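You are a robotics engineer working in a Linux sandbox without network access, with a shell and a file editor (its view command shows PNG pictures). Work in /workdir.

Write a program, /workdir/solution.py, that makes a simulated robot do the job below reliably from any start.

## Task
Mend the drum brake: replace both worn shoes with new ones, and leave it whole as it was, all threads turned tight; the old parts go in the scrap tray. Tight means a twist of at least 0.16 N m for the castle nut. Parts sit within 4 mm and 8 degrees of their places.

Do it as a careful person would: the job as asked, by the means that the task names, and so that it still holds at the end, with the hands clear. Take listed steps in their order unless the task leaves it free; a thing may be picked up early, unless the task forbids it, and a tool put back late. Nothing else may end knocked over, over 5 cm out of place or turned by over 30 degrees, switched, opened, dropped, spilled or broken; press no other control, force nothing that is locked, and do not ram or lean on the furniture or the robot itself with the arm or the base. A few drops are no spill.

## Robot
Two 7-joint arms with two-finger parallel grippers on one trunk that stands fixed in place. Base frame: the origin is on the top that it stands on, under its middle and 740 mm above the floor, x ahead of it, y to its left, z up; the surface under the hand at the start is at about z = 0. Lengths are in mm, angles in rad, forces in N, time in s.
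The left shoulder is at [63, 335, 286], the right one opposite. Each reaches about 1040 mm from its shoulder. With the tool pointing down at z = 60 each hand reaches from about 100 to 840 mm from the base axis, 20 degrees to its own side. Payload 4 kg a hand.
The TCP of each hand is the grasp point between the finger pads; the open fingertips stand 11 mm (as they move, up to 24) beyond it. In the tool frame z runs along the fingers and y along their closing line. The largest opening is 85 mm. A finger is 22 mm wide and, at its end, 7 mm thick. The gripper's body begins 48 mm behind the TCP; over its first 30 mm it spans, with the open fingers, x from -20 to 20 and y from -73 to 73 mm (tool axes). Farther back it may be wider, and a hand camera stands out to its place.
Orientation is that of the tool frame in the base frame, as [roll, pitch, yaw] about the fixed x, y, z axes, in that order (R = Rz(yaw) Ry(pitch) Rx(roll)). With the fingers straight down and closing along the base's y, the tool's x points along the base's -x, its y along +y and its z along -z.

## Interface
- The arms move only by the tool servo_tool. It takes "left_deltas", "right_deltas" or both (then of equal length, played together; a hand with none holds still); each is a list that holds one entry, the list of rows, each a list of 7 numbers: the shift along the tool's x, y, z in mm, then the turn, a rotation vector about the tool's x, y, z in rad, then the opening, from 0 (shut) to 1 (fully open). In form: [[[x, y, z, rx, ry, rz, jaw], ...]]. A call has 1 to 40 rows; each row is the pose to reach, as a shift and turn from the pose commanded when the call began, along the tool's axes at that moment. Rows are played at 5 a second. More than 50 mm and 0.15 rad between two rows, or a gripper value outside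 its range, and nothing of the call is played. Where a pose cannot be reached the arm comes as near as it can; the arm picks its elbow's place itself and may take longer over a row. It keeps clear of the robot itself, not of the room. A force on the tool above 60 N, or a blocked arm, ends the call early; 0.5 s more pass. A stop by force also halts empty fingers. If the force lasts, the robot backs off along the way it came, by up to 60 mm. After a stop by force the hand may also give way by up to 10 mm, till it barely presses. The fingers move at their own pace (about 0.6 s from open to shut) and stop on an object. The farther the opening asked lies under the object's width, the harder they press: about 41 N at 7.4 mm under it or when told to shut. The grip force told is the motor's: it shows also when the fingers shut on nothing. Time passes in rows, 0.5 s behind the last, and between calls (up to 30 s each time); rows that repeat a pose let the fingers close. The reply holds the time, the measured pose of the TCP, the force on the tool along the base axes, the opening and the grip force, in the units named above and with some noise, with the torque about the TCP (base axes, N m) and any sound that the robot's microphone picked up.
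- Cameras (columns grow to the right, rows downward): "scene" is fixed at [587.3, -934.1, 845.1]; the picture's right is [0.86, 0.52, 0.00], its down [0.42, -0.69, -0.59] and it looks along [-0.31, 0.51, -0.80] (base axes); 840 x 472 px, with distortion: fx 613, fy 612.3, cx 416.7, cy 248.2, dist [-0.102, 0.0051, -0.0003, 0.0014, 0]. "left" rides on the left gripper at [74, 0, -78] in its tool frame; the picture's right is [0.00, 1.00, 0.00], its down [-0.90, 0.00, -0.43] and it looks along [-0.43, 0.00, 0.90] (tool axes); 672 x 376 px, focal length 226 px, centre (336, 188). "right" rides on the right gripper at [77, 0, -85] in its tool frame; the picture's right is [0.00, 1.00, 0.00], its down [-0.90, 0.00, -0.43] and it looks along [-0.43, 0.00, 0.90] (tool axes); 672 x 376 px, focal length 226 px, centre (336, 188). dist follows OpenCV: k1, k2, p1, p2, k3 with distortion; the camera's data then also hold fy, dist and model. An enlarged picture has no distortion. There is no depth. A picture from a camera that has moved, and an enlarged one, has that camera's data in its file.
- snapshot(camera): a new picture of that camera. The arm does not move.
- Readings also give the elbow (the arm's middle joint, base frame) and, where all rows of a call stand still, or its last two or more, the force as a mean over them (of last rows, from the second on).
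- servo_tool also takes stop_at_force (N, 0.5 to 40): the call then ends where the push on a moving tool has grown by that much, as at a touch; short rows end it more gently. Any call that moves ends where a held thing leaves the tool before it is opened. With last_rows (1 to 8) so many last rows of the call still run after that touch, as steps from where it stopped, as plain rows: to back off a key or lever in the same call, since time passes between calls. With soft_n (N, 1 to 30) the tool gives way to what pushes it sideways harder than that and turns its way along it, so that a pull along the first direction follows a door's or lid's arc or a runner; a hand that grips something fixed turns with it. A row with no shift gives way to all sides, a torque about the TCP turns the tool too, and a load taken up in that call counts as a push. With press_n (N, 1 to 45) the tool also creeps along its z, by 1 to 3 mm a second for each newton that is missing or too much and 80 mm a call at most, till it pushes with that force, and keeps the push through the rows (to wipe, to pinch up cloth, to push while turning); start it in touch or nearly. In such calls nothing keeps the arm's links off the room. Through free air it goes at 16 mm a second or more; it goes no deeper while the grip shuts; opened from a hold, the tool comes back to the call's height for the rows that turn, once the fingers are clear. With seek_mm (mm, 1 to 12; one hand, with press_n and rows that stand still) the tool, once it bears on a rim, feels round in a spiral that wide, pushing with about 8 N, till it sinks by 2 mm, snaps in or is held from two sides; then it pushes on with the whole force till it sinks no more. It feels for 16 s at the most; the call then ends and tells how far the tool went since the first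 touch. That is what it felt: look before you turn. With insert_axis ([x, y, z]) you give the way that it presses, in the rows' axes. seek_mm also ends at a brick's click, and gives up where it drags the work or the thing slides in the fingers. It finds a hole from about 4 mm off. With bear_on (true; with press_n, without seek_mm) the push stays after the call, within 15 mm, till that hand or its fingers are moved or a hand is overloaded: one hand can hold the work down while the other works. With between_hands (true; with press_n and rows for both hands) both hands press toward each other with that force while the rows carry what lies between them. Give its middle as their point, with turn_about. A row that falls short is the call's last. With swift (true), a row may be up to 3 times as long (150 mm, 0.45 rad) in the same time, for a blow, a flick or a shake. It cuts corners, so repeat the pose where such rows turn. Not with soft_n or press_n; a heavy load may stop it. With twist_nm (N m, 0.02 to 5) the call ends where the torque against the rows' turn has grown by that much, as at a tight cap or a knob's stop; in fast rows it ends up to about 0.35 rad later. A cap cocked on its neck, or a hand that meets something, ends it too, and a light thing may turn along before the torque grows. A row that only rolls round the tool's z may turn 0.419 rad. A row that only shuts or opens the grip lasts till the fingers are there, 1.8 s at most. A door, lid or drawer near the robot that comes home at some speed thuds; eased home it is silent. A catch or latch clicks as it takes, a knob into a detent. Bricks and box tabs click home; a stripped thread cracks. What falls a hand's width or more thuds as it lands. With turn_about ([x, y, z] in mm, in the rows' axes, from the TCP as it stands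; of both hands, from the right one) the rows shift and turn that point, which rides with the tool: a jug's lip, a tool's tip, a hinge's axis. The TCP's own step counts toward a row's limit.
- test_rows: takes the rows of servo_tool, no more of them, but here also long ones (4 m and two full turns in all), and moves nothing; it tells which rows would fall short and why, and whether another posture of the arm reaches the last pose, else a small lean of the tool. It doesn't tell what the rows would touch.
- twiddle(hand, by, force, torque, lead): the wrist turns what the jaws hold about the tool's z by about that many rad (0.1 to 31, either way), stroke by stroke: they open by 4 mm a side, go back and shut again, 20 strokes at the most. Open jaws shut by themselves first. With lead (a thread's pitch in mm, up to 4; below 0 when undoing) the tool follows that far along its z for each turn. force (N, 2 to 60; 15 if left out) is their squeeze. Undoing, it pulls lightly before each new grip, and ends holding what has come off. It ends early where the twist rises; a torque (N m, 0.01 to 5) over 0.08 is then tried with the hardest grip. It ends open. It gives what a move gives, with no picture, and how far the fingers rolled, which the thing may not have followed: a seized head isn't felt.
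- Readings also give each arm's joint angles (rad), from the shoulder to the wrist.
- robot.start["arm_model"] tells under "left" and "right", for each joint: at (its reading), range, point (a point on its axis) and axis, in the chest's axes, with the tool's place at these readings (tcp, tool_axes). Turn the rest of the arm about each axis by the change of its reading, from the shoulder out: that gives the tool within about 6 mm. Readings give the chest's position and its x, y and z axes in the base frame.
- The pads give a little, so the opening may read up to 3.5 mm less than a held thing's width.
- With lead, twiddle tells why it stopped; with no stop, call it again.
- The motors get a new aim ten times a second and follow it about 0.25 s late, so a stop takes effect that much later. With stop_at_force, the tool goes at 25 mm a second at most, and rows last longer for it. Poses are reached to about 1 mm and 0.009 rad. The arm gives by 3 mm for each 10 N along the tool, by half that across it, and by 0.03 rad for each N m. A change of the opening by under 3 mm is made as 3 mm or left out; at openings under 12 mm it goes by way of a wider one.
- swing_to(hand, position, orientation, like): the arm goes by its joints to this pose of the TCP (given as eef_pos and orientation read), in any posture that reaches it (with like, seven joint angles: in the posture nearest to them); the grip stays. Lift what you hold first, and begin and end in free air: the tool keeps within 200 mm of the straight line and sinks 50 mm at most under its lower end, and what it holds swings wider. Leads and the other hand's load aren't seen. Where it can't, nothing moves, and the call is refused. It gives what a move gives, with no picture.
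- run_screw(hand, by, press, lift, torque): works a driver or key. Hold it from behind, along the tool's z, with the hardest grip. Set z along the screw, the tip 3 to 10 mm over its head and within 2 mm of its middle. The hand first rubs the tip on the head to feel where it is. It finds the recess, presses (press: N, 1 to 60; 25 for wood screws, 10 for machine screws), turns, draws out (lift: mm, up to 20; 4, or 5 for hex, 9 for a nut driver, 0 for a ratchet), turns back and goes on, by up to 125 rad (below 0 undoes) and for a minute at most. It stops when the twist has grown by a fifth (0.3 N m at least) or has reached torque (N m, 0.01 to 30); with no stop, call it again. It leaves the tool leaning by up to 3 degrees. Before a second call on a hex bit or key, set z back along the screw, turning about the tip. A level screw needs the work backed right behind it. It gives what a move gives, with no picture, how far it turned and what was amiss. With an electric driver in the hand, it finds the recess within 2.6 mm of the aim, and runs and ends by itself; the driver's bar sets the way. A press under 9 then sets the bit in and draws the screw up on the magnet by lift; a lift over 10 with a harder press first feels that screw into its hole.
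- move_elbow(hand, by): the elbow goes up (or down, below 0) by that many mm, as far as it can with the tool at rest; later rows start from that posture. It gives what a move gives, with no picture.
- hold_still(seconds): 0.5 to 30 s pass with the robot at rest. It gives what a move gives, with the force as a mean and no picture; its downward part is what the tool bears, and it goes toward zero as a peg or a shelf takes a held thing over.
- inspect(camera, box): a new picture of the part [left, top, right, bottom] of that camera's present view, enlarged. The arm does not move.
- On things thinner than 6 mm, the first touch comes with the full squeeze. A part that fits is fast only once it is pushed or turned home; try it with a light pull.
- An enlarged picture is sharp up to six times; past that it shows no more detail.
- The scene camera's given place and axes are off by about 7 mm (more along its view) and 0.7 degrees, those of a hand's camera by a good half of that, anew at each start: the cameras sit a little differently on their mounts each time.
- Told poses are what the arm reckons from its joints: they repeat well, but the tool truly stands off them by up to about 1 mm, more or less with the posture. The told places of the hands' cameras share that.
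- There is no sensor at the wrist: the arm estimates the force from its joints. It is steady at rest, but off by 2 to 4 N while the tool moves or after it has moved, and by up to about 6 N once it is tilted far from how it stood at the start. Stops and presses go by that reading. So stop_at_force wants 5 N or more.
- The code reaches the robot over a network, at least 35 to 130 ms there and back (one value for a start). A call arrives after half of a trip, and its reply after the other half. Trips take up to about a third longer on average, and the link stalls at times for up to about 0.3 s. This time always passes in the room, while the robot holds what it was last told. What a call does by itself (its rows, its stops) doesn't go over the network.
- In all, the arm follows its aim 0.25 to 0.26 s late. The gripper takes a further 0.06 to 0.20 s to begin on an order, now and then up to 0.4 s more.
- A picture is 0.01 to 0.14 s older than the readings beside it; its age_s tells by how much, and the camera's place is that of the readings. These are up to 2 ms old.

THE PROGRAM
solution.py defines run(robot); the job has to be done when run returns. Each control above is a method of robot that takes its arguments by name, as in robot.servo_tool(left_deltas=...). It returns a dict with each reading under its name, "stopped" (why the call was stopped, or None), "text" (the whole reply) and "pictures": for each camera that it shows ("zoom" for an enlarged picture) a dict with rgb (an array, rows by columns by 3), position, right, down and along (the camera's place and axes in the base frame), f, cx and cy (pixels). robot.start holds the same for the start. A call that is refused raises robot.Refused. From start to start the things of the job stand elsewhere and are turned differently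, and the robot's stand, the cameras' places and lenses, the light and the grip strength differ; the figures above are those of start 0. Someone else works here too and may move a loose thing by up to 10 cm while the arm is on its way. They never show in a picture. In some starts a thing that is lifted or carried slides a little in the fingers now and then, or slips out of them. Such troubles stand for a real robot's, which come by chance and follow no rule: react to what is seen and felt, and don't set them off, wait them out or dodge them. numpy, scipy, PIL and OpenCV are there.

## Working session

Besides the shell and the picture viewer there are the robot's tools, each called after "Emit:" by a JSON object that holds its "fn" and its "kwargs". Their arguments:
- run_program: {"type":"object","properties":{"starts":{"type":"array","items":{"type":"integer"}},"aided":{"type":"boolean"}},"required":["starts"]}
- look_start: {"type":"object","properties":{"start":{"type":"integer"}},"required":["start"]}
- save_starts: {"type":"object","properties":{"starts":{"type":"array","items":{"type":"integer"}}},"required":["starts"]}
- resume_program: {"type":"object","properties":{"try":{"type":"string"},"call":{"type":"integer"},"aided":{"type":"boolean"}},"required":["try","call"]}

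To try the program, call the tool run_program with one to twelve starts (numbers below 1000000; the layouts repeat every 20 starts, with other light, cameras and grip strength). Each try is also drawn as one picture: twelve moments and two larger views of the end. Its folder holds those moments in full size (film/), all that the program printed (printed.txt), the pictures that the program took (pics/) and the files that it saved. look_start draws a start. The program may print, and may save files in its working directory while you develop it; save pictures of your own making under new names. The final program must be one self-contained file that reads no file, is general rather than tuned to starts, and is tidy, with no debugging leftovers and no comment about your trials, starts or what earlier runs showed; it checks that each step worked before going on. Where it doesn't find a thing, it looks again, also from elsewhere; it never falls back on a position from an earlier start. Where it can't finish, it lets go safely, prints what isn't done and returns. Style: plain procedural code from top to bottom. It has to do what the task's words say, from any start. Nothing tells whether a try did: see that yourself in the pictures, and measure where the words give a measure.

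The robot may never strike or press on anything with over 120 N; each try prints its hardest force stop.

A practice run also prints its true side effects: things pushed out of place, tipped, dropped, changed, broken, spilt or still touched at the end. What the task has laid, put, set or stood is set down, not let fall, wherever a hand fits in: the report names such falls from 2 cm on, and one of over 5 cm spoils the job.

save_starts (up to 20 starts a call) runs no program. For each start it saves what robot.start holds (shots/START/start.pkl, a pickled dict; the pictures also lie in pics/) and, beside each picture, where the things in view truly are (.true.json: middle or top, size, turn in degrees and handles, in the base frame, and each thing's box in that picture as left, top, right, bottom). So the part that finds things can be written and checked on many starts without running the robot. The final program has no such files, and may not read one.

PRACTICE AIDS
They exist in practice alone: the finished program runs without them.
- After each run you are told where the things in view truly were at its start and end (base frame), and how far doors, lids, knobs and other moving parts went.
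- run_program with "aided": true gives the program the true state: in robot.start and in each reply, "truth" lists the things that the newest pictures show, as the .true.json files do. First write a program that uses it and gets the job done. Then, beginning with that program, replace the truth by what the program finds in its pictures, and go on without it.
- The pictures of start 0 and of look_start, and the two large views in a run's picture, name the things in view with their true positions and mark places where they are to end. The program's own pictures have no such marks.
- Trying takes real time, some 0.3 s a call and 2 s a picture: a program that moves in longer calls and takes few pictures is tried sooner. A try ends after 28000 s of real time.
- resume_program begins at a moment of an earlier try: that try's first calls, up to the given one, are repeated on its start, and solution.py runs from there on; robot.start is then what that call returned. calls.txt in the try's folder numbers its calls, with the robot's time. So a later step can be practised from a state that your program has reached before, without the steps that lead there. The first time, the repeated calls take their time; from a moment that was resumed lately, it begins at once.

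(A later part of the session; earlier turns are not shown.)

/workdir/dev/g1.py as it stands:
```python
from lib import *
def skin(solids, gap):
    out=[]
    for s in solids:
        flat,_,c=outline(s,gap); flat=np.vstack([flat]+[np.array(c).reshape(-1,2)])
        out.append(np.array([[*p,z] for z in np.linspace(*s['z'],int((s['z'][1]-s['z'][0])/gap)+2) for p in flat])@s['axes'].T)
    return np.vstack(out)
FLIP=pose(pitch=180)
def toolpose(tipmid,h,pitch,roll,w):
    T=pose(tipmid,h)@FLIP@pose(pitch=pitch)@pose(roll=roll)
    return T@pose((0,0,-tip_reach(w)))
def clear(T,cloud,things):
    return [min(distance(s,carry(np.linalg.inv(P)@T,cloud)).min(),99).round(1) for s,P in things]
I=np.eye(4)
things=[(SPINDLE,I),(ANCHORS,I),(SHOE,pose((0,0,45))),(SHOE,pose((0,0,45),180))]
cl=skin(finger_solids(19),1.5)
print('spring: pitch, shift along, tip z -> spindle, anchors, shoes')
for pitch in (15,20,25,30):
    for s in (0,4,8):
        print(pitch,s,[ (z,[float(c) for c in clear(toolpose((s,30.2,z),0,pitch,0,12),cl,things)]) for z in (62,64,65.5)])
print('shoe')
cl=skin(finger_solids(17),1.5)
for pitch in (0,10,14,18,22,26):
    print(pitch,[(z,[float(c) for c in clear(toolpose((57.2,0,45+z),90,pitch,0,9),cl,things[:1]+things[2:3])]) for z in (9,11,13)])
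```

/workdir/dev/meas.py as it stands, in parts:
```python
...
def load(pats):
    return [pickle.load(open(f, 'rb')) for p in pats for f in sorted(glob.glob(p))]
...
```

```bash
cd /workdir && ls runs/003_start0 runs/003_start0/pics runs/005_start0/pics runs/007_start0/pics runs/009_start0 runs/012_start0 shots/0 shots/0/pics; cat dev/g2.py dev/pk.py mont.py; cat shots/0/pics/*scene*.true.json | head -80
```

```text
runs/003_start0:
calls.txt
film
film.png
pics
printed.txt
solution.py

runs/003_start0/pics:
000_left.json
000_left.png
000_right.json
000_right.png
000_scene.json
000_scene.png
003_right.json
003_right.png
004_zoom.json
004_zoom.png
006_zoom.json
006_zoom.png
010_zoom.json
010_zoom.png
012_zoom.json
012_zoom.png
016_right.json
016_right.png
017_zoom.json
017_zoom.png
018_zoom.json
018_zoom.png
019_zoom.json
019_zoom.png
020_zoom.json
020_zoom.png

runs/005_start0/pics:
015_zoom.json
015_zoom.png
018_zoom.json
018_zoom.png
020_zoom.json
020_zoom.png
027_zoom.json
027_zoom.png
031_zoom.json
031_zoom.png
037_zoom.json
037_zoom.png
043_zoom.json
043_zoom.png
047_zoom.json
047_zoom.png
053_right.json
053_right.png
060_zoom.json
060_zoom.png
062_zoom.json
062_zoom.png
064_zoom.json
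064_zoom.png
066_zoom.json
066_zoom.png
069_zoom.json
069_zoom.png

runs/007_start0/pics:
016_zoom.json
016_zoom.png
026_zoom.json
026_zoom.png
040_zoom.json
040_zoom.png
056_zoom.json
056_zoom.png
058_zoom.json
058_zoom.png
060_zoom.json
060_zoom.png
063_zoom.json
063_zoom.png
064_zoom.json
064_zoom.png

runs/009_start0:
calls.txt
film
film.png
pics
printed.txt
solution.py
v01all.pkl
v02near.pkl
v03top.pkl
v04all.pkl
v05near.pkl
v06top.pkl
v07all.pkl
v08near.pkl
v09top.pkl
v10all.pkl
v11near.pkl
v12top.pkl
v13low.pkl
v14lown.pkl
v15low.pkl
v16lown.pkl
v17shoe.pkl
v18shoe.pkl
v19shoe.pkl
v20shoelow.pkl
v21shoelow.pkl

runs/012_start0:
calls.txt
film
film.png
pics
printed.txt
solution.py
v01.pkl
v02.pkl
v03.pkl
v04.pkl
v05.pkl
v06.pkl
v07.pkl

shots/0:
pics
start.pkl

shots/0/pics:
000_left.json
000_left.png
000_left.true.json
000_right.json
000_right.png
000_right.true.json
000_scene.json
000_scene.png
000_scene.true.json
exec(open('dev/g1.py').read().split("cl=skin")[0])
import itertools
from scipy.spatial import ConvexHull
def hull_cloud(w):
    half,tip=w/2,tip_reach(w); out=[skin(finger_solids(w),2.0)]
    for side in ():
        a=np.array([[x,side*(half+14.3),tip-6] for x in np.linspace(-7.5,7.5,8)]); b=np.array([[x,side*(half+31),tip-47] for x in np.linspace(-7.5,7.5,8)])
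        out.append((a[None]+(b-a)[None]*np.linspace(0,1,22)[:,None,None]).reshape(-1,3))
    c=np.vstack(out); return c[c[:,2]>-62]
for w in (17,):
    cl=hull_cloud(w); res=[]
    for pitch,roll,s,depth in itertools.product((-40,-30,-20,-10,0,10,20,30,40),(0,5,10,15,20,25),(-12,-9,-6,-3,0,3,6,9,12),(2.5,)):
        T=pose((s,30.2,66))@FLIP@pose(roll=roll)@pose(pitch=pitch)@pose((0,0,depth-tip_reach(12)))
        if T[1,2]>1e-6: T=pose((s,30.2,66))@FLIP@pose(roll=-roll)@pose(pitch=pitch)@pose((0,0,depth-tip_reach(12)))
        c=clear(T,cl,things); res.append((min(c),pitch,roll,s,depth,c))
    res.sort(key=lambda r:-r[0])
    print('w',w)
    for r in res[:8]: print([float(v) for v in r[:5]],[float(v) for v in r[5]])
    for ro in (0,8,14): r=[r for r in res if r[2]==ro][0]; print(' best at roll',ro,[float(v) for v in r[:5]],[float(v) for v in r[5]])
import sys, pickle, cv2, numpy as np
def mont(ims, out, cols=2, w=None):
    if w: ims=[cv2.resize(i,(w,int(i.shape[0]*w/i.shape[1])),interpolation=cv2.INTER_AREA) for i in ims]
    H=max(i.shape[0] for i in ims); W=max(i.shape[1] for i in ims)
    rows=(len(ims)+cols-1)//cols
    M=np.zeros((rows*H,cols*W,3),np.uint8)
    for k,i in enumerate(ims): M[k//cols*H:k//cols*H+i.shape[0],k%cols*W:k%cols*W+i.shape[1]]=i
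    cv2.imwrite(out,M)
if __name__=='__main__':
    ims=[]
    for f in sys.argv[4:]:
        p=pickle.load(open(f,'rb')); im=p['rgb'][...,::-1].copy()
        cv2.putText(im,f.split('/')[-1]+' f%.0f'%p['f'],(4,14),0,0.45,(0,255,255),1); ims.append(im)
    mont(ims,sys.argv[1],int(sys.argv[2]),int(sys.argv[3]) or None)
import sys, cv2, numpy as np
def mont(files, out, cols=2, w=None):
    ims=[cv2.imread(f) for f in files]
    if w: ims=[cv2.resize(i,(w,int(i.shape[0]*w/i.shape[1])),interpolation=cv2.INTER_AREA) for i in ims]
    H=max(i.shape[0] for i in ims); W=max(i.shape[1] for i in ims)
    rows=(len(ims)+cols-1)//cols
    M=np.zeros((rows*H,cols*W,3),np.uint8)
    for k,i in enumerate(ims):
        i=i.copy()
        cv2.putText(i,'/'.join(files[k].split('/')[-3:]).replace('/pics',''),(4,14),0,0.45,(0,255,255),1)
        M[k//cols*H:k//cols*H+i.shape[0],k%cols*W:k%cols*W+i.shape[1]]=i
    cv2.imwrite(out,M)
if __name__=='__main__':
    mont(sys.argv[4:],sys.argv[1],int(sys.argv[2]),int(sys.argv[3]) or None)
{"time_s": 0.0, "things": [{"name": "new brake shoe", "centre": [514.0, -534.0, 14.0], "size": [57.0, 114.0, 27.0], "yaw": -74.0, "tilt": 0, "foot_top_z": [0.0, 27.0], "box": [466, 362, 542, 407]}, {"name": "new brake shoe", "centre": [381.0, -604.0, 14.0], "size": [57.0, 114.0, 27.0], "yaw": 57.0, "tilt": 0, "foot_top_z": [0.0, 27.0], "box": [369, 348, 422, 422]}, {"name": "brake drum", "centre": [297.0, -396.0, 74.0], "size": [134.0, 134.0, 54.0], "yaw": -45.0, "tilt": 0, "foot_top_z": [47.0, 101.0], "handles": [[297.0, -396.0, 92.0]], "box": [381, 200, 466, 280]}, {"name": "thick brass washer", "centre": [297.0, -396.0, 104.0], "size": [30.0, 30.0, 6.0], "yaw": -45.0, "tilt": 0, "foot_top_z": [101.0, 107.0], "box": [415, 219, 434, 232]}, {"name": "castle nut",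 "centre": [297.0, -396.0, 114.0], "size": [24.0, 28.0, 15.0], "yaw": -45.0, "tilt": 0, "foot_top_z": [107.0, 122.0], "box": [416, 210, 433, 229]}, {"name": "scrap tray", "top": [159.0, -138.0, 4.0], "size": [164.0, 154.0], "yaw": -45.0}, {"name": "leaflet", "centre": [519.0, -147.0, 133.0], "size": [420.0, 193.0, 265.0], "yaw": -41.0, "tilt": 0, "foot_top_z": [0.0, 265.0], "box": [502, 21, 757, 329]}]}
```

View /workdir/start0/pics/000_scene.png

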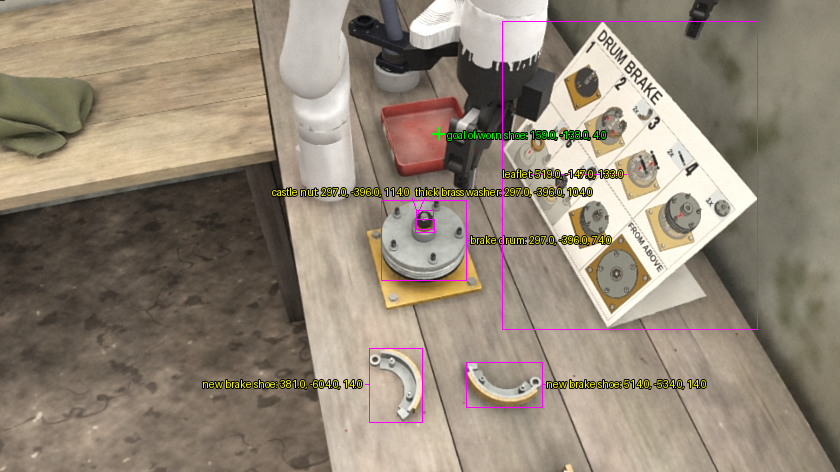

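```bash
cd /workdir && python3 mont.py tmp/a.png 4 500 $(for i in $(seq 0 19); do echo shots/$i/pics/000_scene.png; done) && python3 mont.py tmp/b.png 3 600 runs/003_start0/pics/0{03_right,04_zoom,06_zoom,10_zoom,12_zoom,16_right,17_zoom,18_zoom,19_zoom}.png runs/007_start0/pics/0{16,26,40}_zoom.png
```

```text
(no output)
```

View /workdir/tmp/a.png

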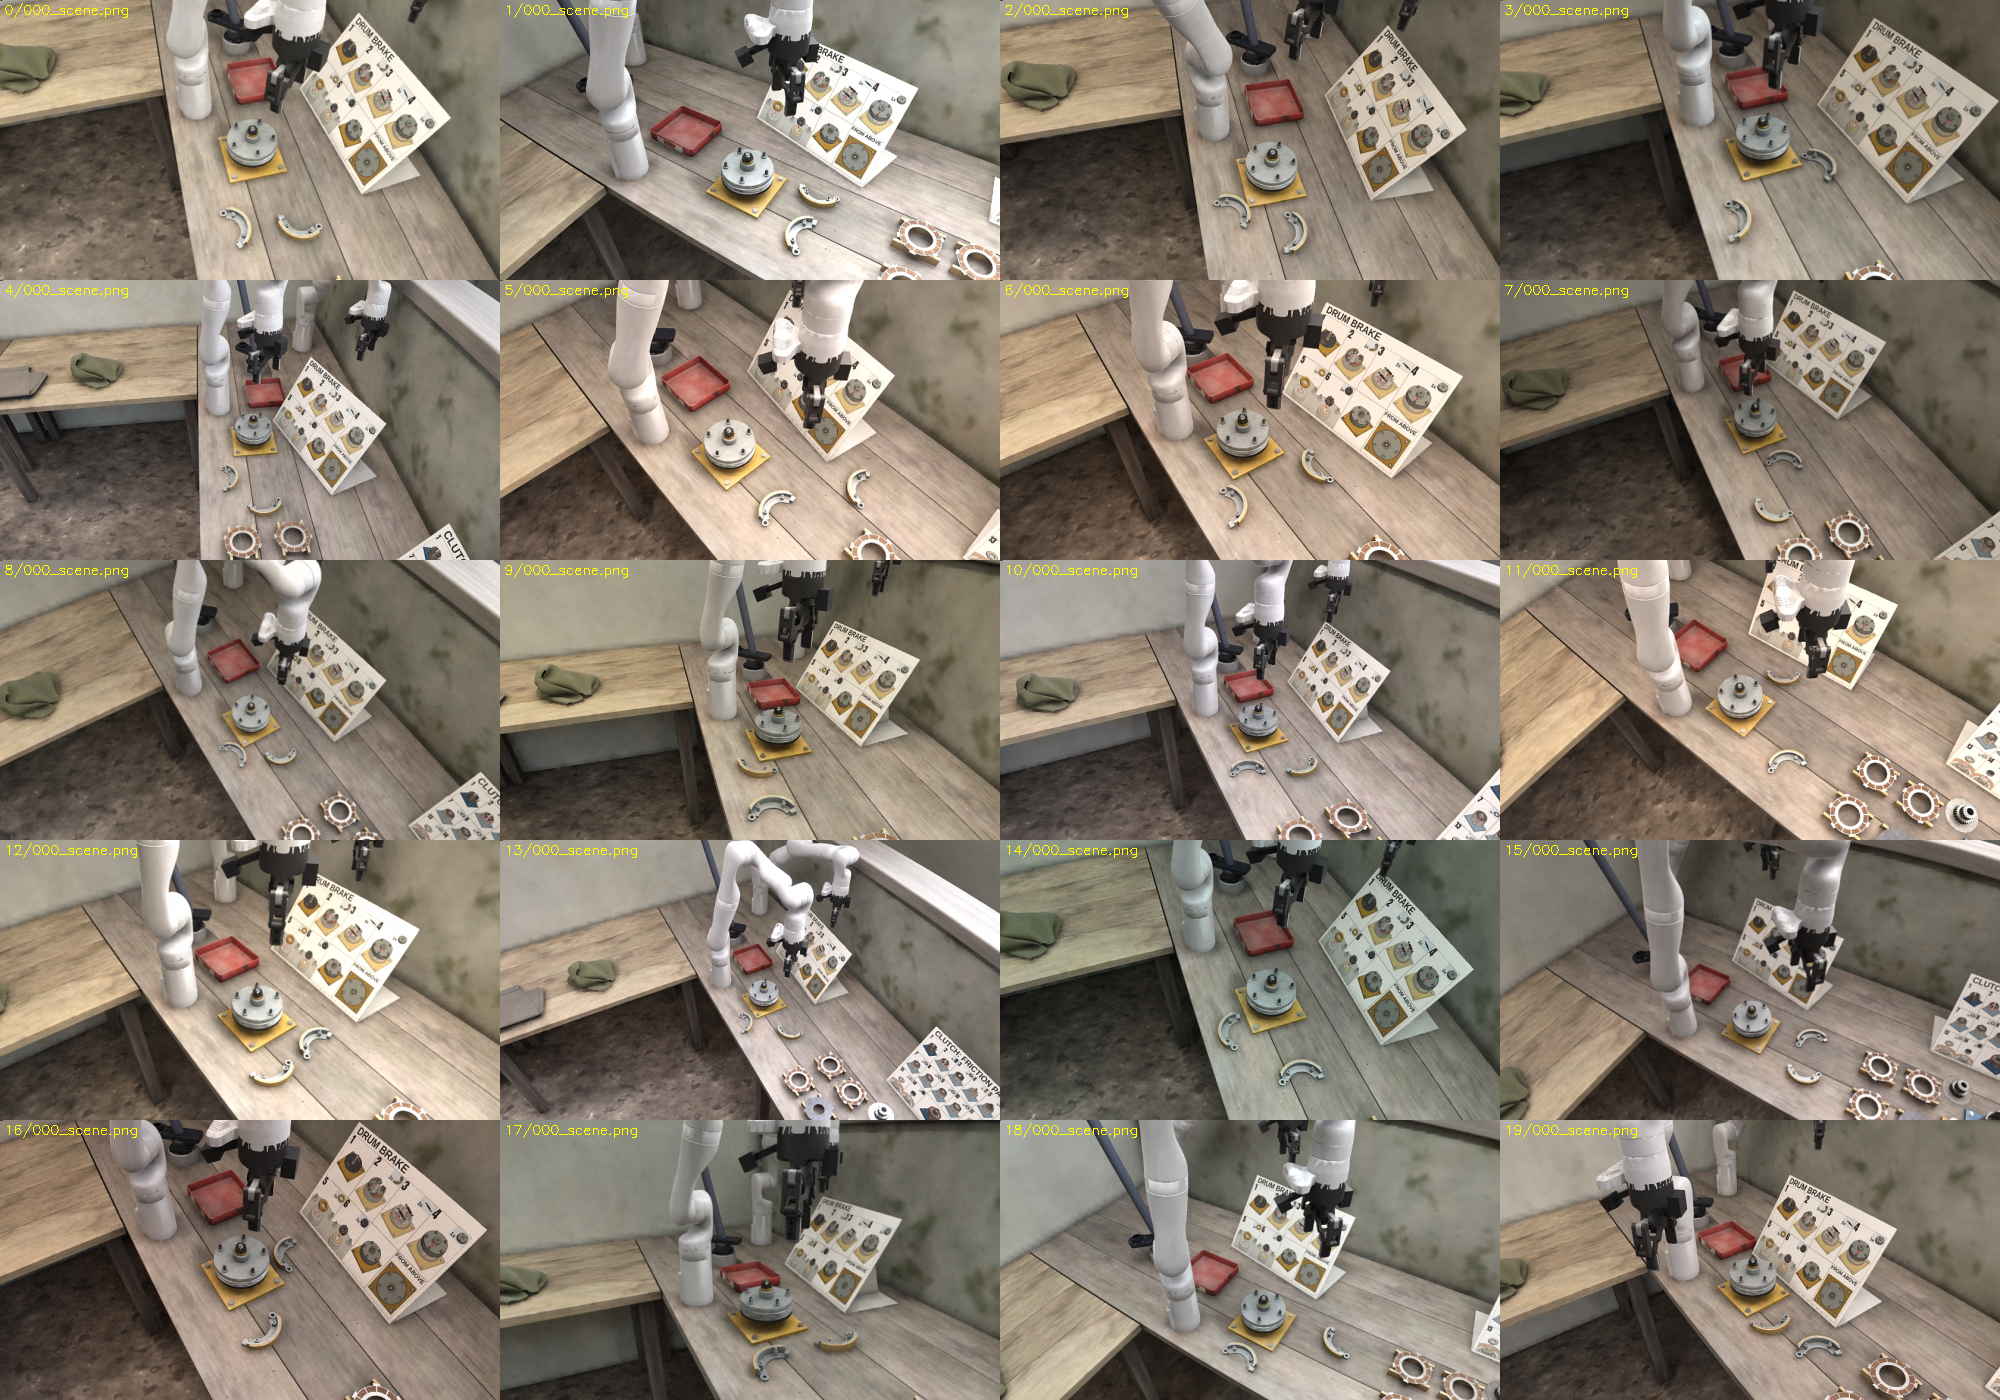

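View /workdir/tmp/b.png

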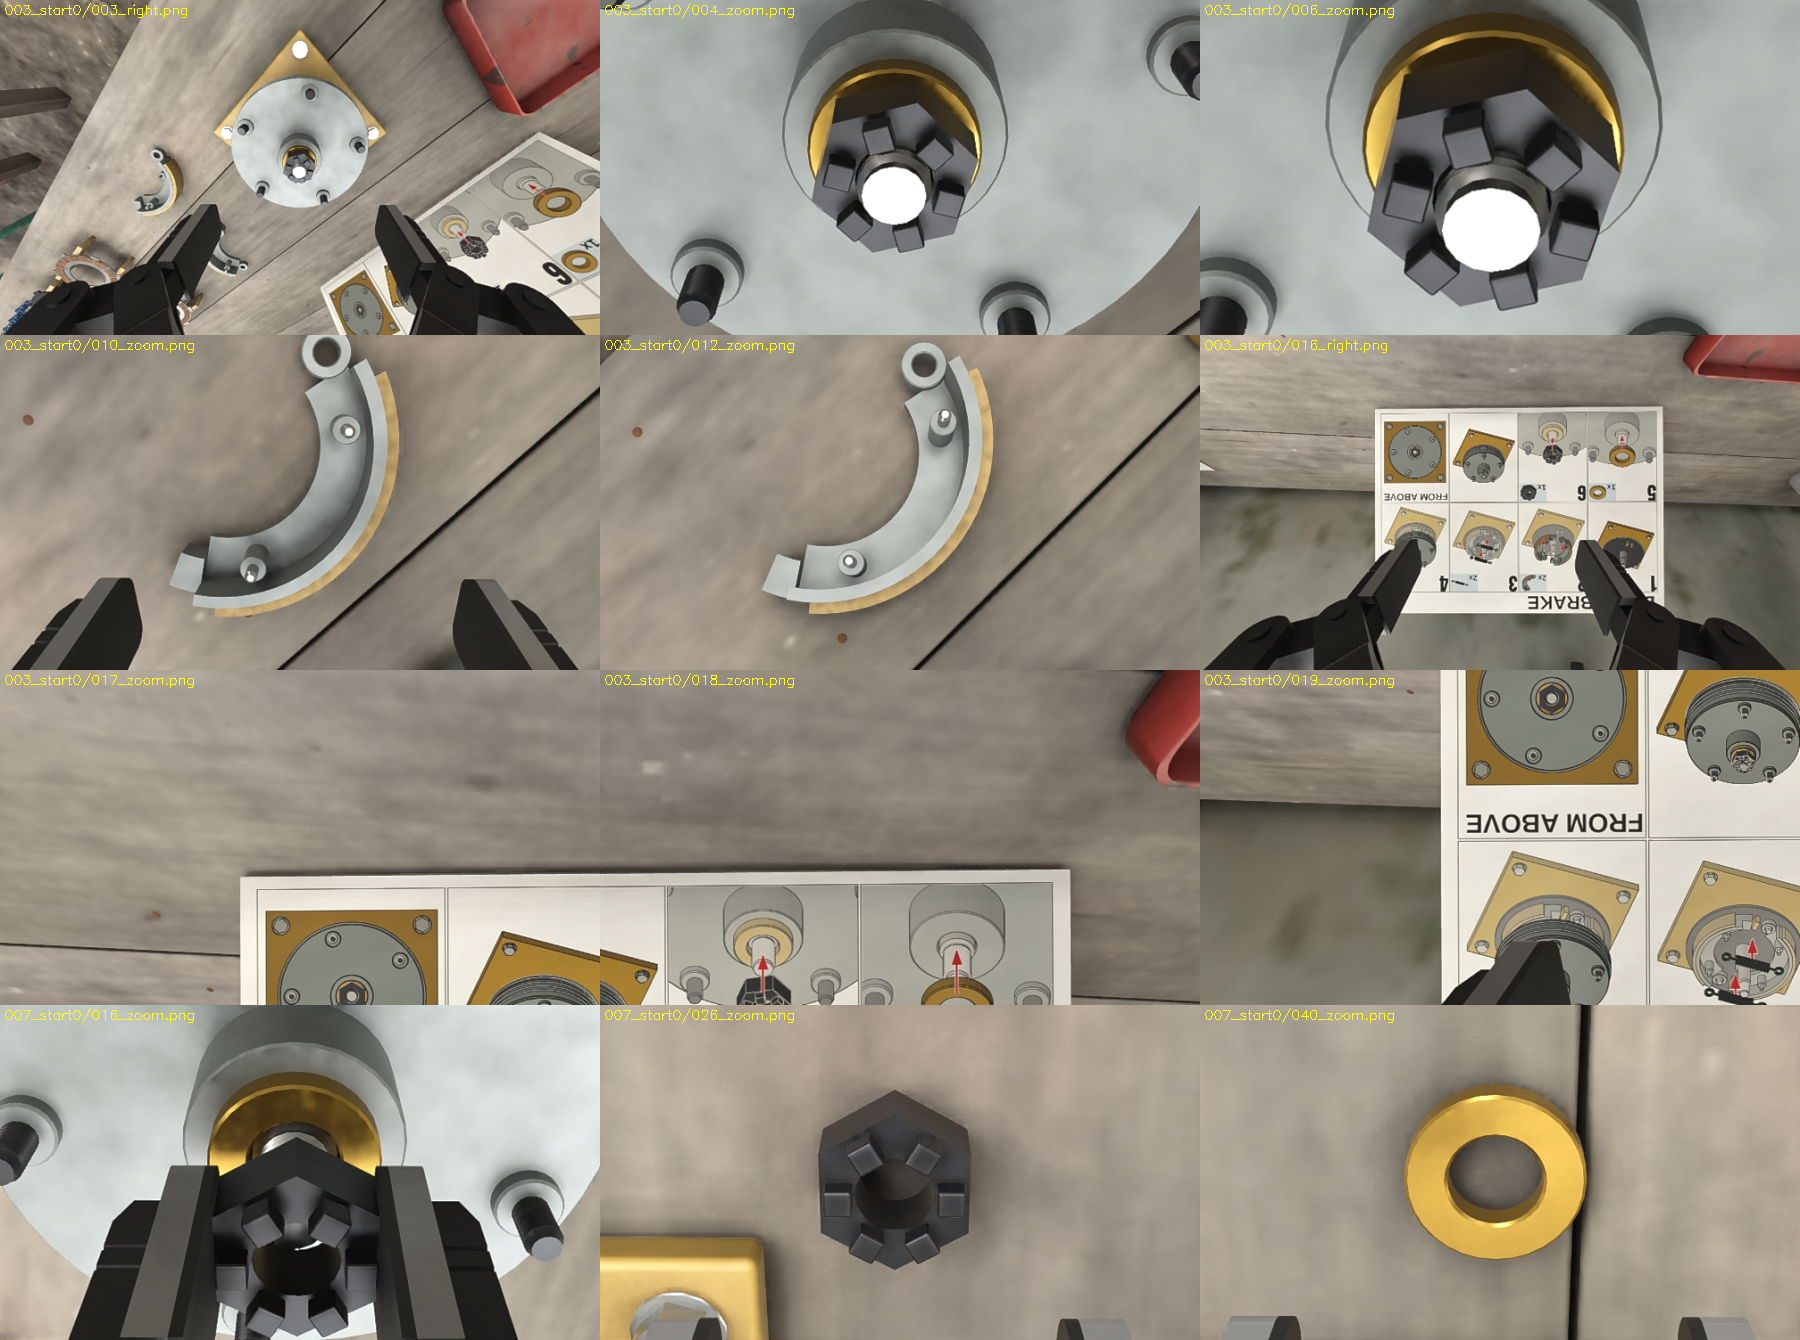

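```bash
cd /workdir && python3 -c "
import pickle,numpy as np
for i in (0,7,19):
    s=pickle.load(open(f'shots/{i}/start.pkl','rb'))
    if i==0: print(s.keys())
    print(s['arm_model']['right'], s['chest position'], s['right_elbow'], s['right_eef_pos'], s['right_joint angles'])
" && python3 dev/pk.py tmp/a.png 3 600 runs/012_start0/v0*.pkl; cat runs/012_start0/printed.txt; cat dev/e3.py dev/e4.py dev/e5.py; cat dev/g1.py
```

```text
dict_keys(['stopped', 'text', 'clock', 'left_eef_pos', 'left_orientation', 'left_ft_force', 'left_moment', 'left_width', 'left_grip_force', 'left_joint angles', 'left_elbow', 'right_eef_pos', 'right_orientation', 'right_ft_force', 'right_moment', 'right_width', 'right_grip_force', 'right_joint angles', 'right_elbow', 'chest position', 'chest axes', 'pictures', 'arm_model'])
{'at': [0.44401, 0.2159, 1.0732, 1.48388, -0.18954, 1.55317, -2.51938], 'range': [[-3.05433, 3.05433], [-2.19911, 2.19911], [-3.05433, 3.05433], [0.03491, 2.53073], [-3.05433, 3.05433], [-2.04204, 2.04204], [-3.05433, 3.05433]], 'point': [[60.0, -330.0, -128.3], [62.3, -334.9, 0.0], [105.7, -321.3, 205.5], [150.1, -296.8, 409.8], [323.0, -413.2, 405.1], [409.1, -474.8, 403.3], [409.3, -474.7, 235.8]], 'axis': [[0.0, 0.0, 1.0], [-0.4296, 0.903, 0.0], [-0.1934, -0.092, -0.9768], [0.57, 0.7998, -0.1882], [-0.8123, 0.583, 0.0171], [0.5831, 0.8124, 0.0001], [-0.0005, 0.0002, 1.0]], 'slides': [False, False, False, False, False, False, False], 'tcp': [409.4, -474.8, 93.8], 'tool_axes': [[-1.0, 0.0003, -0.0005], [0.0003, 1.0, -0.0002], [0.0005, -0.0002, -1.0]]} [-0.1, 0.1, 285.8] [150.1, -297.1, 696.1] [409.3, -474.8, 379.6] [0.443, 0.216, 1.073, 1.484, -0.19, 1.553, -2.52]
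{'at': [-0.25464, 0.24766, 0.44541, 1.56713, -0.10978, 1.34966, -2.42915], 'range': [[-3.05433, 3.05433], [-2.19911, 2.19911], [-3.05433, 3.05433], [0.03491, 2.53073], [-3.05433, 3.05433], [-2.04204, 2.04204], [-3.05433, 3.05433]], 'point': [[60.0, -330.0, -128.3], [58.6, -335.2, 0.0], [107.0, -354.4, 204.0], [160.9, -362.5, 407.3], [318.9, -490.5, 361.2], [397.3, -557.9, 338.2], [397.8, -557.8, 170.7]], 'axis': [[0.0, 0.0, 1.0], [0.252, 0.9677, 0.0], [-0.2373, 0.0618, -0.9695], [0.6316, 0.7681, -0.1056], [-0.739, 0.6376, 0.2177], [0.6535, 0.7569, 0.0013], [-0.0022, 0.0002, 1.0]], 'slides': [False, False, False, False, False, False, False], 'tcp': [398.1, -557.8, 28.7], 'tool_axes': [[-1.0, -0.0003, -0.0022], [-0.0003, 1.0, -0.0002], [0.0022, -0.0002, -1.0]]} [-0.0, -0.1, 285.9] [161.0, -361.9, 693.1] [398.1, -557.8, 314.5] [-0.255, 0.248, 0.445, 1.567, -0.11, 1.349, -2.429]
{'at': [-1.71897, 0.11484, -0.51103, 1.73364, 0.05742, 1.3083, -1.94552], 'range': [[-3.05433, 3.05433], [-2.19911, 2.19911], [-3.05433, 3.05433], [0.03491, 2.53073], [-3.05433, 3.05433], [-2.04204, 2.04204], [-3.05433, 3.05433]], 'point': [[60.0, -330.0, -128.3], [54.7, -329.2, 0.0], [44.8, -352.1, 209.0], [47.2, -373.7, 418.4], [126.9, -558.7, 364.6], [164.6, -653.8, 337.1], [164.8, -653.7, 169.7]], 'axis': [[0.0, 0.0, 1.0], [0.989, -0.1477, 0.0], [0.0169, 0.1133, -0.9934], [0.9344, 0.3518, 0.056], [-0.3538, 0.8986, 0.2596], [0.9305, 0.3662, 0.0006], [-0.0005, -0.0003, 1.0]], 'slides': [False, False, False, False, False, False, False], 'tcp': [164.9, -653.7, 27.6], 'tool_axes': [[-1.0, -0.0002, -0.0005], [-0.0002, 1.0, 0.0003], [0.0005, 0.0003, -1.0]]} [-0.0, -0.2, 285.7] [47.0, -373.8, 704.1] [165.1, -653.8, 313.6] [-1.719, 0.115, -0.511, 1.733, 0.058, 1.309, -1.946]
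-0.3420201433256687 -0.32139380484326957
above t 279.6 p [332.6, -379.2, 175.3] a [307.9  18.6  21.2] err [-0.1  0.1 -0.1] [-0.  -0.1  0. ] F [-0.8, 0.5, 2.2] w 16.6 g 0.0 stop None
[-0.305, 0.483, -0.246, 1.841, 0.133, 1.321, 2.288]
down t 282.9 p [333.0, -379.9, 85.0] a [307.9  18.6  21.2] err [ 0.3 -0.6 -0.4] [-0.  -0.1  0. ] F [0.6, -0.4, 2.1] w 16.6 g 0.1 stop None
grip t 284.3 p [333.0, -380.0, 85.2] a [307.9  18.6  21.2] err [ 0.3 -0.7 -0.2] [-0.  -0.1  0. ] F [0.2, -0.4, 2.8] w 12.2 g 40.8 stop None
      T green return spring [276.0, -417.0, 66.0] [78.0, 12.0, 12.0] yaw -45.0 tilt 0 [60.0, 72.0] 
      T green return spring [318.0, -375.0, 66.0] [78.0, 12.0, 12.0] yaw -45.0 tilt 0 [60.0, 72.0] 
lift t 286.1 p [332.5, -379.8, 100.4] a [307.9  18.6  21.2] err [-0.2 -0.5 -0. ] [-0.  -0.1  0. ] F [0.8, -0.8, -0.3] w 12.2 g 41.1 stop None
      T green return spring [276.0, -417.0, 66.0] [78.0, 12.0, 12.0] yaw -45.0 tilt 0 [60.0, 72.0] 
      T green return spring [318.0, -375.0, 81.0] [78.0, 12.0, 12.0] yaw -45.0 tilt 0 [75.0, 87.0] 
up t 287.4 p [332.7, -379.3, 175.4] a [307.9  18.6  21.2] err [-0.  0. -0.] [-0.  -0.1  0. ] F [0.2, 0.3, 0.0] w 12.2 g 40.8 stop None
set t 292.9 p [444.4, -525.0, 28.4] a [307.9  18.6  21.2] err [0. 0. 0.] [0. 0. 0.] F [-0.3, -1.0, 2.6] w 12.2 g 40.7 stop stopped in row 8 (right hand): the force on the tool changed by as much as was asked; the commanded pose now lies on the row's line, as far along as the tool got
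     ["stopped in row 8 (right hand): the force on the tool changed by as much as was asked; the commanded pose now lies on the row's line, as far along as the tool got"]
      T green return spring [276.0, -417.0, 66.0] [78.0, 12.0, 12.0] yaw -45.0 tilt 0 [60.0, 72.0] 
      T green return spring [430.0, -520.0, 9.0] [78.0, 12.0, 12.0] yaw -45.0 tilt 0 [4.0, 15.0] 
      T green return spring [276.0, -417.0, 66.0] [78.0, 12.0, 12.0] yaw -45.0 tilt 0 [60.0, 72.0] 
      T green return spring [429.0, -520.0, 6.0] [78.0, 12.0, 12.0] yaw -46.0 tilt 0 [0.0, 12.0] 
      T green return spring [276.0, -417.0, 66.0] [78.0, 12.0, 12.0] yaw -45.0 tilt 0 [60.0, 72.0] 
      T green return spring [429.0, -520.0, 6.0] [78.0, 12.0, 12.0] yaw -46.0 tilt 0 [0.0, 12.0] 
def run(robot):
    begin(robot, 0.0); show('start')
    C = np.array([297, -396, 0.0])
    go(C + [0, 0, 200], pitch=0, roll=0); show('up')
    go(h=135); show('turned')
    N = np.array([290, -535, 0.0])
    go(N + [0, 0, 200]); go(N + [0, 0, 45]); show('pre')
    go(N + [0, 0, 15], step=5, stop_at_force=6); show('touch')
    grip(0.45); show('open')
    go(S['cp'] + [0, 0, 60]); show('up'); tr(zoom_at(N, 30), 'nut')
    go(N + [0, 0, 190]); go(C + [0, 0, 190], jaw=0.5); go(C + [0, 0, 150]); show('above')
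    go(C + [0, 0, 118], step=5, stop_at_force=6); show('touch hub')
    go(S['cp'] + [0, 0, 4]); grip(0.0); show('washer')
    go(C + [0, 0, 180], step=8); show('up')
    N = np.array([370, -500, 0.0])
    go(N + [0, 0, 180]); go(N + [0, 0, 40]); go(N + [0, 0, 15], step=5, stop_at_force=6); show('touch')
    grip(0.5); go(S['cp'] + [0, 0, 60]); tr(zoom_at(N, 30), 'washer')
    go(N + [0, 0, 190]); go(C + [0, 0, 190], jaw=0.7); go(C + [0, 0, 150])
    go(C + [0, 0, 108], step=8, stop_at_force=6); show('at drum')
    grip(0.0); show('drum')
    go(C + [0, 0, 220], step=8, stop_at_force=25); show('lift')
    N = np.array([455, -410, 0.0])
    go(N + [0, 0, 220]); go(N + [0, 0, 85]); go(N + [0, 0, 50], step=5, stop_at_force=6); show('touch')
    grip(0.7); go(S['cp'] + [0, 0, 130])
    go(C + [0, 0, 190], jaw=1.0)
    for h in (45, 135, 225, 315):
        go(C + [0, 0, 160] + 20 * U(h), h); show('view')
        r = zoom_at(C + [0, 0, 60], 65)
    tr(r, 'spring', 'worn', 'drum')
    robot.inspect(camera='scene', box=[355, 190, 495, 310])
    go(C + [0, 0, 170] + 80 * U(135), 135, pitch=25); show('view')
    r = zoom_at(C + [0, 0, 60], 65)
def run(robot):
    begin(robot)
    cam = robot.start['pictures']['scene']
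    P = np.array([420, -760, 260.0])
    v = P + [0, 0, 50] - cam['position']
    h = math.degrees(math.atan2(v[1], v[0])); el = math.degrees(math.atan2(-v[2], math.hypot(v[0], v[1])))
    print(h, el)
    def shot(name, half):
        c = S['p'] - S['R'][:, 2] * (half - 40)
        w = c - cam['position']; z = w @ cam['along']
        u = cam['cx'] + cam['f'] * (w @ cam['right']) / z; t = cam['cy'] + cam['f'] * (w @ cam['down']) / z; k = cam['f'] * half / z
        r = robot.inspect(camera='scene', box=[int(max(0, u - 1.78 * k)), int(max(0, t - k)), int(min(840, u + 1.78 * k)), int(min(472, t + k))])
        import pickle; pickle.dump((r['pictures']['zoom'], S['p'], S['R'], S['r']['right_width']), open(name + '.pkl', 'wb'))
    P = np.array([400, -700, 130.0])
    v = P + [0, 0, 50] - cam['position']
    h = math.degrees(math.atan2(v[1], v[0])); el = math.degrees(math.atan2(-v[2], math.hypot(v[0], v[1])))
    go(P + [0, 0, 150], h + 180); go(P, pitch=-el)
    for j in (1.0, 0.5, 0.28, 0.12):
        grip(j); show('g'); shot('g%d' % (j * 100), 70)
    shot('gfar', 130)
    go(P, h + 90, pitch=0, roll=0); go(roll=el); show('side'); shot('side_a', 130)
    go(roll=-el); show('side'); shot('side_b', 130)
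def run(robot):
    begin(robot, 1.0)
    C = np.array([297, -396, 0.0])
    go(C + [0, 0, 190], pitch=0, roll=0)
    for h in (45, 135, 225, 315):
        go(C + [0, 0, 150] + 40 * U(h), h, hold=2)
        keep(zoom_at(C + [0, 0, 60], 68), 'all')
        keep(zoom_at(C + [0, 0, 60] - 38 * U(h), 28), 'near')
        keep(zoom_at(C + [0, 0, 110], 22), 'top')
    go(C + [0, 0, 190]); 
    for h in (225, 135):
        go(C + [0, 0, 190], h, pitch=0)
        go(C + [0, 0, 140] - 60 * U(h), h, pitch=-35, hold=2); show('low')
        keep(zoom_at(C + [0, 0, 75], 62), 'low')
        keep(zoom_at(C + [0, 0, 60] - 38 * U(h), 28), 'lown')
    go(C + [0, 0, 190], pitch=0)
    P = np.array([381, -604, 0.0])
    go(P + [0, 0, 190])
    for h in (57, 147, 237, -33):
        if h < 0: go(h=147); continue
        go(P + [0, 0, 90] + 30 * U(h), h, hold=2)
        keep(zoom_at(P + [0, 0, 15], 62), 'shoe')
    go(P + [0, 0, 70] - 40 * U(237), 237, pitch=-35, hold=2)
    keep(zoom_at(P + [0, 0, 15], 36), 'shoelow')
    go(P + [0, 0, 120], 237, pitch=0)
    go(P + [0, 0, 120], 57, pitch=0)
    go(P + [0, 0, 70] - 40 * U(57), 57, pitch=-30, hold=2, strict=False)
    keep(zoom_at(P + [0, 0, 15], 36), 'shoelow')
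from lib import *
def skin(solids, gap):
    out=[]
    for s in solids:
        flat,_,c=outline(s,gap); flat=np.vstack([flat]+[np.array(c).reshape(-1,2)])
        out.append(np.array([[*p,z] for z in np.linspace(*s['z'],int((s['z'][1]-s['z'][0])/gap)+2) for p in flat])@s['axes'].T)
    return np.vstack(out)
FLIP=pose(pitch=180)
def toolpose(tipmid,h,pitch,roll,w):
    T=pose(tipmid,h)@FLIP@pose(pitch=pitch)@pose(roll=roll)
    return T@pose((0,0,-tip_reach(w)))
def clear(T,cloud,things):
    return [min(distance(s,carry(np.linalg.inv(P)@T,cloud)).min(),99).round(1) for s,P in things]
I=np.eye(4)
things=[(SPINDLE,I),(ANCHORS,I),(SHOE,pose((0,0,45))),(SHOE,pose((0,0,45),180))]
cl=skin(finger_solids(19),1.5)
print('spring: pitch, shift along, tip z -> spindle, anchors, shoes')
for pitch in (15,20,25,30):
    for s in (0,4,8):
        print(pitch,s,[ (z,[float(c) for c in clear(toolpose((s,30.2,z),0,pitch,0,12),cl,things)]) for z in (62,64,65.5)])
print('shoe')
cl=skin(finger_solids(17),1.5)
for pitch in (0,10,14,18,22,26):
    print(pitch,[(z,[float(c) for c in clear(toolpose((57.2,0,45+z),90,pitch,0,9),cl,things[:1]+things[2:3])]) for z in (9,11,13)])
```

View /workdir/tmp/a.png

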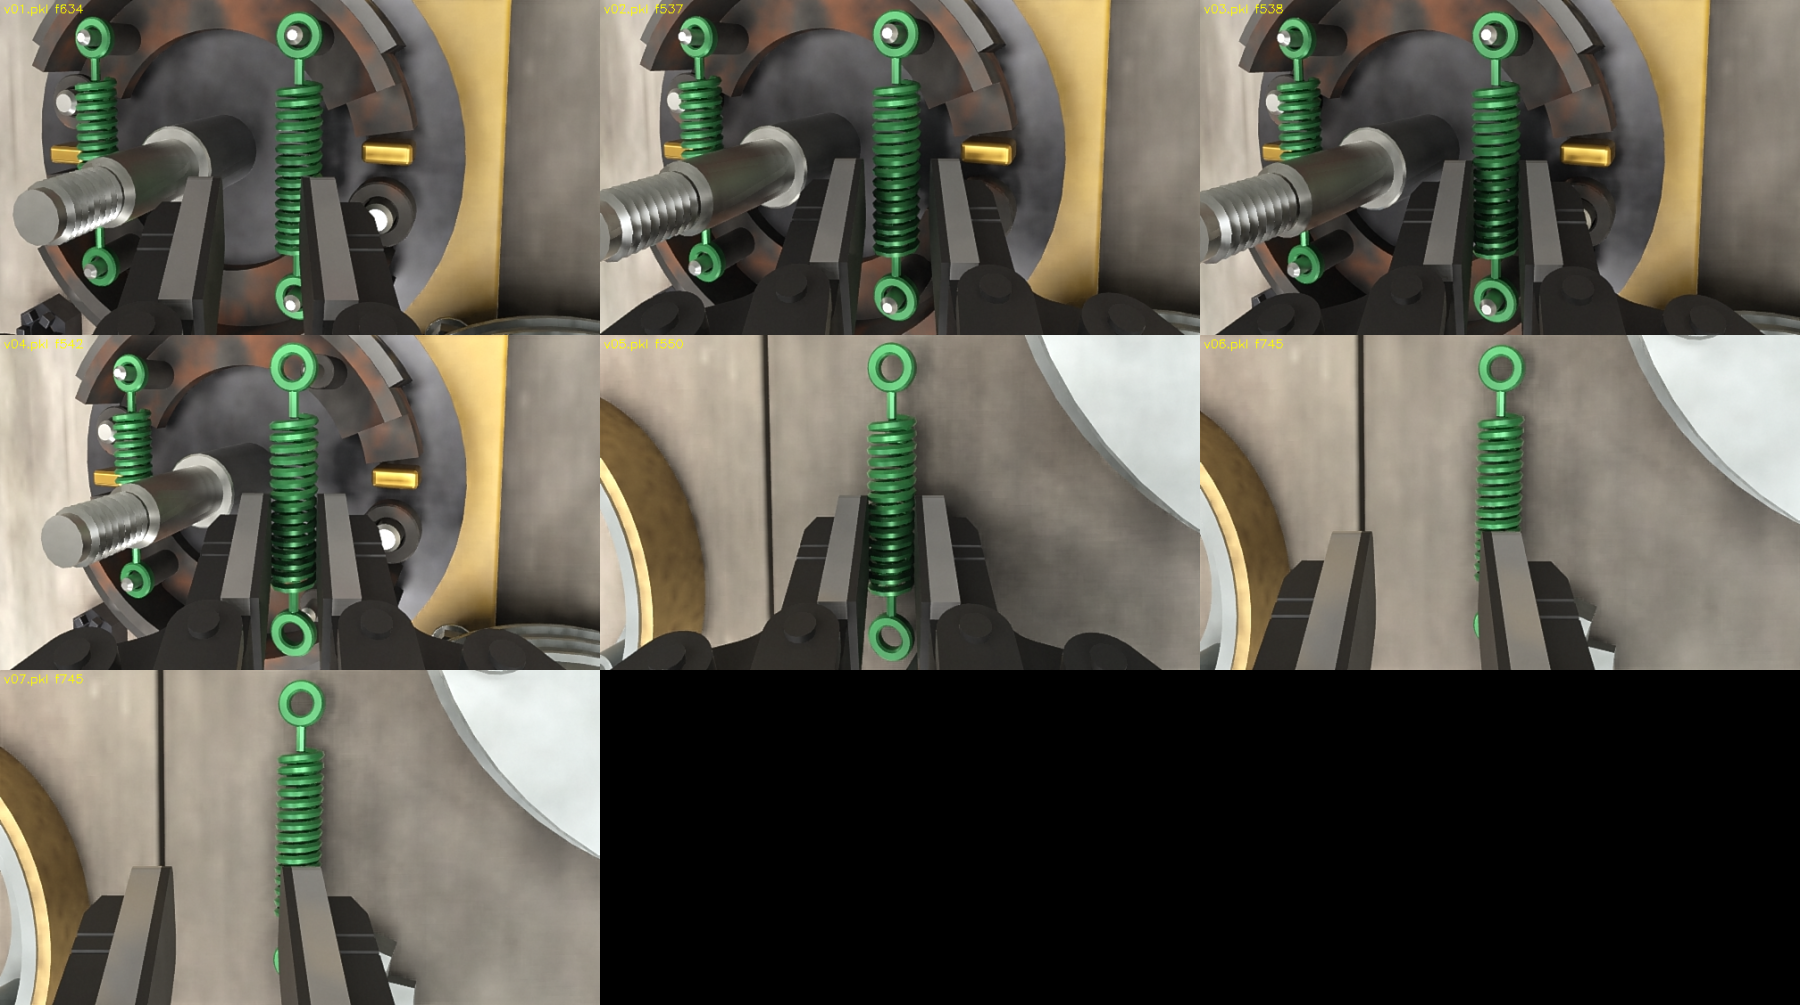

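```bash
cd /workdir && python3 - <<'E'
import glob,cv2,json,re
for r in ('002_start0','003_start0','005_start0','007_start0','008_start17'):
    calls=open(f'runs/{r}/calls.txt').read().split('\n')
    for f in sorted(glob.glob(f'runs/{r}/pics/*zoom.png'))[:9]:
        n=int(f.split('/')[-1][:3]); j=json.load(open(f[:-3]+'json'))
        print(r,n,cv2.imread(f).shape,round(j['f']),j['cx'],j['cy'],[c[:120] for c in calls if re.match(r'\s*%d\b'%n,c)])
E
cat runs/004_start0/printed.txt | cut -c1-420; cat dev/e2.py
```

```text
002_start0 1 (475, 840, 3) 1745 -211.6 697.9 ['1 0.1 s inspect']
002_start0 2 (475, 840, 3) 2340 -175.3 735.9 ['2 0.1 s inspect']
002_start0 3 (475, 840, 3) 2000 -462.3 434.2 ['3 0.2 s inspect']
002_start0 4 (475, 840, 3) 2197 -136.3 467.9 ['4 0.2 s inspect']
002_start0 5 (475, 840, 3) 2185 -353.1 175.6 ['5 0.3 s inspect']
002_start0 6 (475, 840, 3) 2414 387.3 230.0 ['6 0.3 s inspect']
002_start0 7 (475, 840, 3) 2542 258.8 -315.8 ['7 0.4 s inspect']
002_start0 8 (376, 672, 3) 340 166.7 207.6 ['8 0.4 s inspect']
003_start0 4 (376, 672, 3) 1142 333.5 193.1 ['4 3.0 s inspect']
003_start0 6 (376, 672, 3) 1447 339.2 85.6 ['6 4.0 s inspect']
003_start0 10 (376, 672, 3) 459 337.0 189.0 ['10 8.5 s servo_tool']
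003_start0 12 (376, 672, 3) 567 336.0 295.8 ['12 10.9 s servo_tool']
003_start0 17 (376, 672, 3) 630 659.1 523.6 ['17 13.7 s inspect']
003_start0 18 (376, 672, 3) 630 18.5 523.6 ['18 13.8 s inspect']
003_start0 19 (376, 672, 3) 630 659.1 189.4 []
003_start0 20 (376, 672, 3) 630 18.5 189.4 []
005_start0 15 (376, 672, 3) 885 339.9 78.3 ['15 227.9 s inspect']
005_start0 18 (376, 672, 3) 924 336.0 -8.2 ['18 230.3 s servo_tool']
005_start0 20 (376, 672, 3) 1187 346.5 232.6 ['20 232.4 s servo_tool']
005_start0 27 (376, 672, 3) 1545 1.0 786.2 ['27 238.7 s servo_tool']
005_start0 31 (376, 672, 3) 1090 338.4 72.3 ['31 243.5 s servo_tool']
005_start0 37 (376, 672, 3) 634 334.6 137.5 ['37 248.1 s servo_tool']
005_start0 43 (376, 672, 3) 1394 104.8 1125.1 ['43 259.2 s servo_tool']
005_start0 47 (376, 672, 3) 944 329.7 100.3 ['47 262.2 s servo_tool']
005_start0 60 (376, 672, 3) 573 327.1 241.3 ['60 275.5 s inspect']
007_start0 16 (376, 672, 3) 885 339.9 78.3 ['16 230.3 s servo_tool']
007_start0 26 (376, 672, 3) 1160 333.4 211.1 ['26 243.3 s servo_tool']
007_start0 40 (376, 672, 3) 1160 333.4 206.0 ['40 266.6 s servo_tool']
007_start0 56 (376, 672, 3) 552 334.8 268.6 []
007_start0 58 (376, 672, 3) 550 338.4 268.3 []
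007_start0 60 (376, 672, 3) 554 333.5 270.2 []
007_start0 63 (376, 672, 3) 552 337.2 268.6 []
007_start0 64 (475, 840, 3) 2414 387.3 230.0 []
008_start17 6 (475, 840, 3) 1728 251.8 -149.7 ['6 13.6 s servo_tool']
008_start17 8 (475, 840, 3) 1716 252.9 -145.6 ['8 15.2 s servo_tool']
008_start17 11 (475, 840, 3) 1728 251.8 -149.7 ['11 16.8 s inspect']
008_start17 13 (475, 840, 3) 1728 251.8 -149.7 ['13 20.2 s servo_tool']
008_start17 14 (475, 840, 3) 939 320.4 134.3 ['14 21.9 s servo_tool']
008_start17 18 (475, 840, 3) 772 339.3 103.9 []
008_start17 20 (475, 840, 3) 940 320.2 135.0 []
a t 5.0 p [297.0, -396.4, 190.1] o [-3.14, 0.0, -0.264] F [1.0, 0.0, 1.9] M [0.06, 0.07, 0.04] w 42.5 g 0.1 stop None
     ["right joints allow a turn about the tool's z of: [2.967, -2.967]"]
a t 5.9 p [296.5, -395.7, 159.5] o [-3.14, 0.002, -0.264] F [0.2, -0.4, 1.8] M [0.16, -0.12, -0.07] w 42.5 g 0.1 stop None
     ["right joints allow a turn about the tool's z of: [4.887, -2.967]"]
b t 7.8 p [297.8, -395.6, 132.2] o [-3.14, 0.0, -0.264] F [0.0, -0.6, 2.2] M [0.21, 0.08, -0.05] w 42.5 g 0.1 stop None
     ["right joints allow a turn about the tool's z of: [4.887, -2.967]"]
      T {'name': 'castle nut', 'centre': [297.0, -396.0, 114.0], 'size': [24.0, 28.0, 15.0], 'yaw': -45.0, 'tilt': 0, 'foot_top_z': [107.0, 122.0]}
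tw t 82.9 p [297.3, -396.2, 136.0] o [-3.133, 0.002, 2.349] F [-1.2, 0.5, 0.2] M [0.23, -0.17, 0.02] w 36.0 g 0.1 stop None
     ['fingers rolled: -15.184', 'strokes: 6']
      T {'name': 'castle nut', 'centre': [297.0, -396.0, 118.0], 'size': [24.0, 28.0, 15.0], 'yaw': 105.0, 'tilt': 0, 'foot_top_z': [111.0, 126.0]}
tw t 151.4 p [297.2, -396.5, 138.4] o [3.138, 0.014, 2.529] F [0.6, 1.1, -0.3] M [-0.21, -0.12, -0.12] w 36.0 g 0.2 stop None
     ['fingers rolled: -12.741', 'strokes: 5']
      T {'name': 'castle nut', 'centre': [297.0, -396.0, 121.0], 'size': [24.0, 28.0, 15.0], 'yaw': 115.0, 'tilt': 0, 'foot_top_z': [114.0, 129.0]}
tw t 218.2 p [296.7, -395.5, 146.1] o [3.133, 0.007, 2.527] F [1.1, 0.2, -0.6] M [-0.03, 0.28, -0.05] w 24.1 g 41.0 stop it has come off its thread and is still held
     ['fingers rolled: -12.566', 'strokes: 5', 'stopped: it has come off its thread and is still held']
      T {'name': 'castle nut', 'centre': [297.0, -396.0, 129.0], 'size': [24.0, 28.0, 15.0], 'yaw': 115.0, 'tilt': 2, 'foot_top_z': [121.0, 137.0]}
def tr(r, *names):
    for t in r.get('truth', []):
        if any(n in t['name'] for n in names): print('      T', t)
def run(robot):
    begin(robot)
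    C = np.array([297, -396, 0.0])
    go(C + [0, 0, 190], down(math.radians(165)), jaw=0.5); show('a')
    go(C + [0, 0, 160]); show('a')
    go(C + [0, 0, 132], step=10, stop_at_force=10); show('b')
    tr(zoom_at(C + [0, 0, 110], 30), 'nut')
    for i in range(4):
        r = note(robot.twiddle(hand='right', by=-31, force=25, lead=-1.5, torque=1.0)); show('tw')
        tr(zoom_at(C + [0, 0, 110], 30), 'nut')
        if r['right_grip_force'] > 5: break
```

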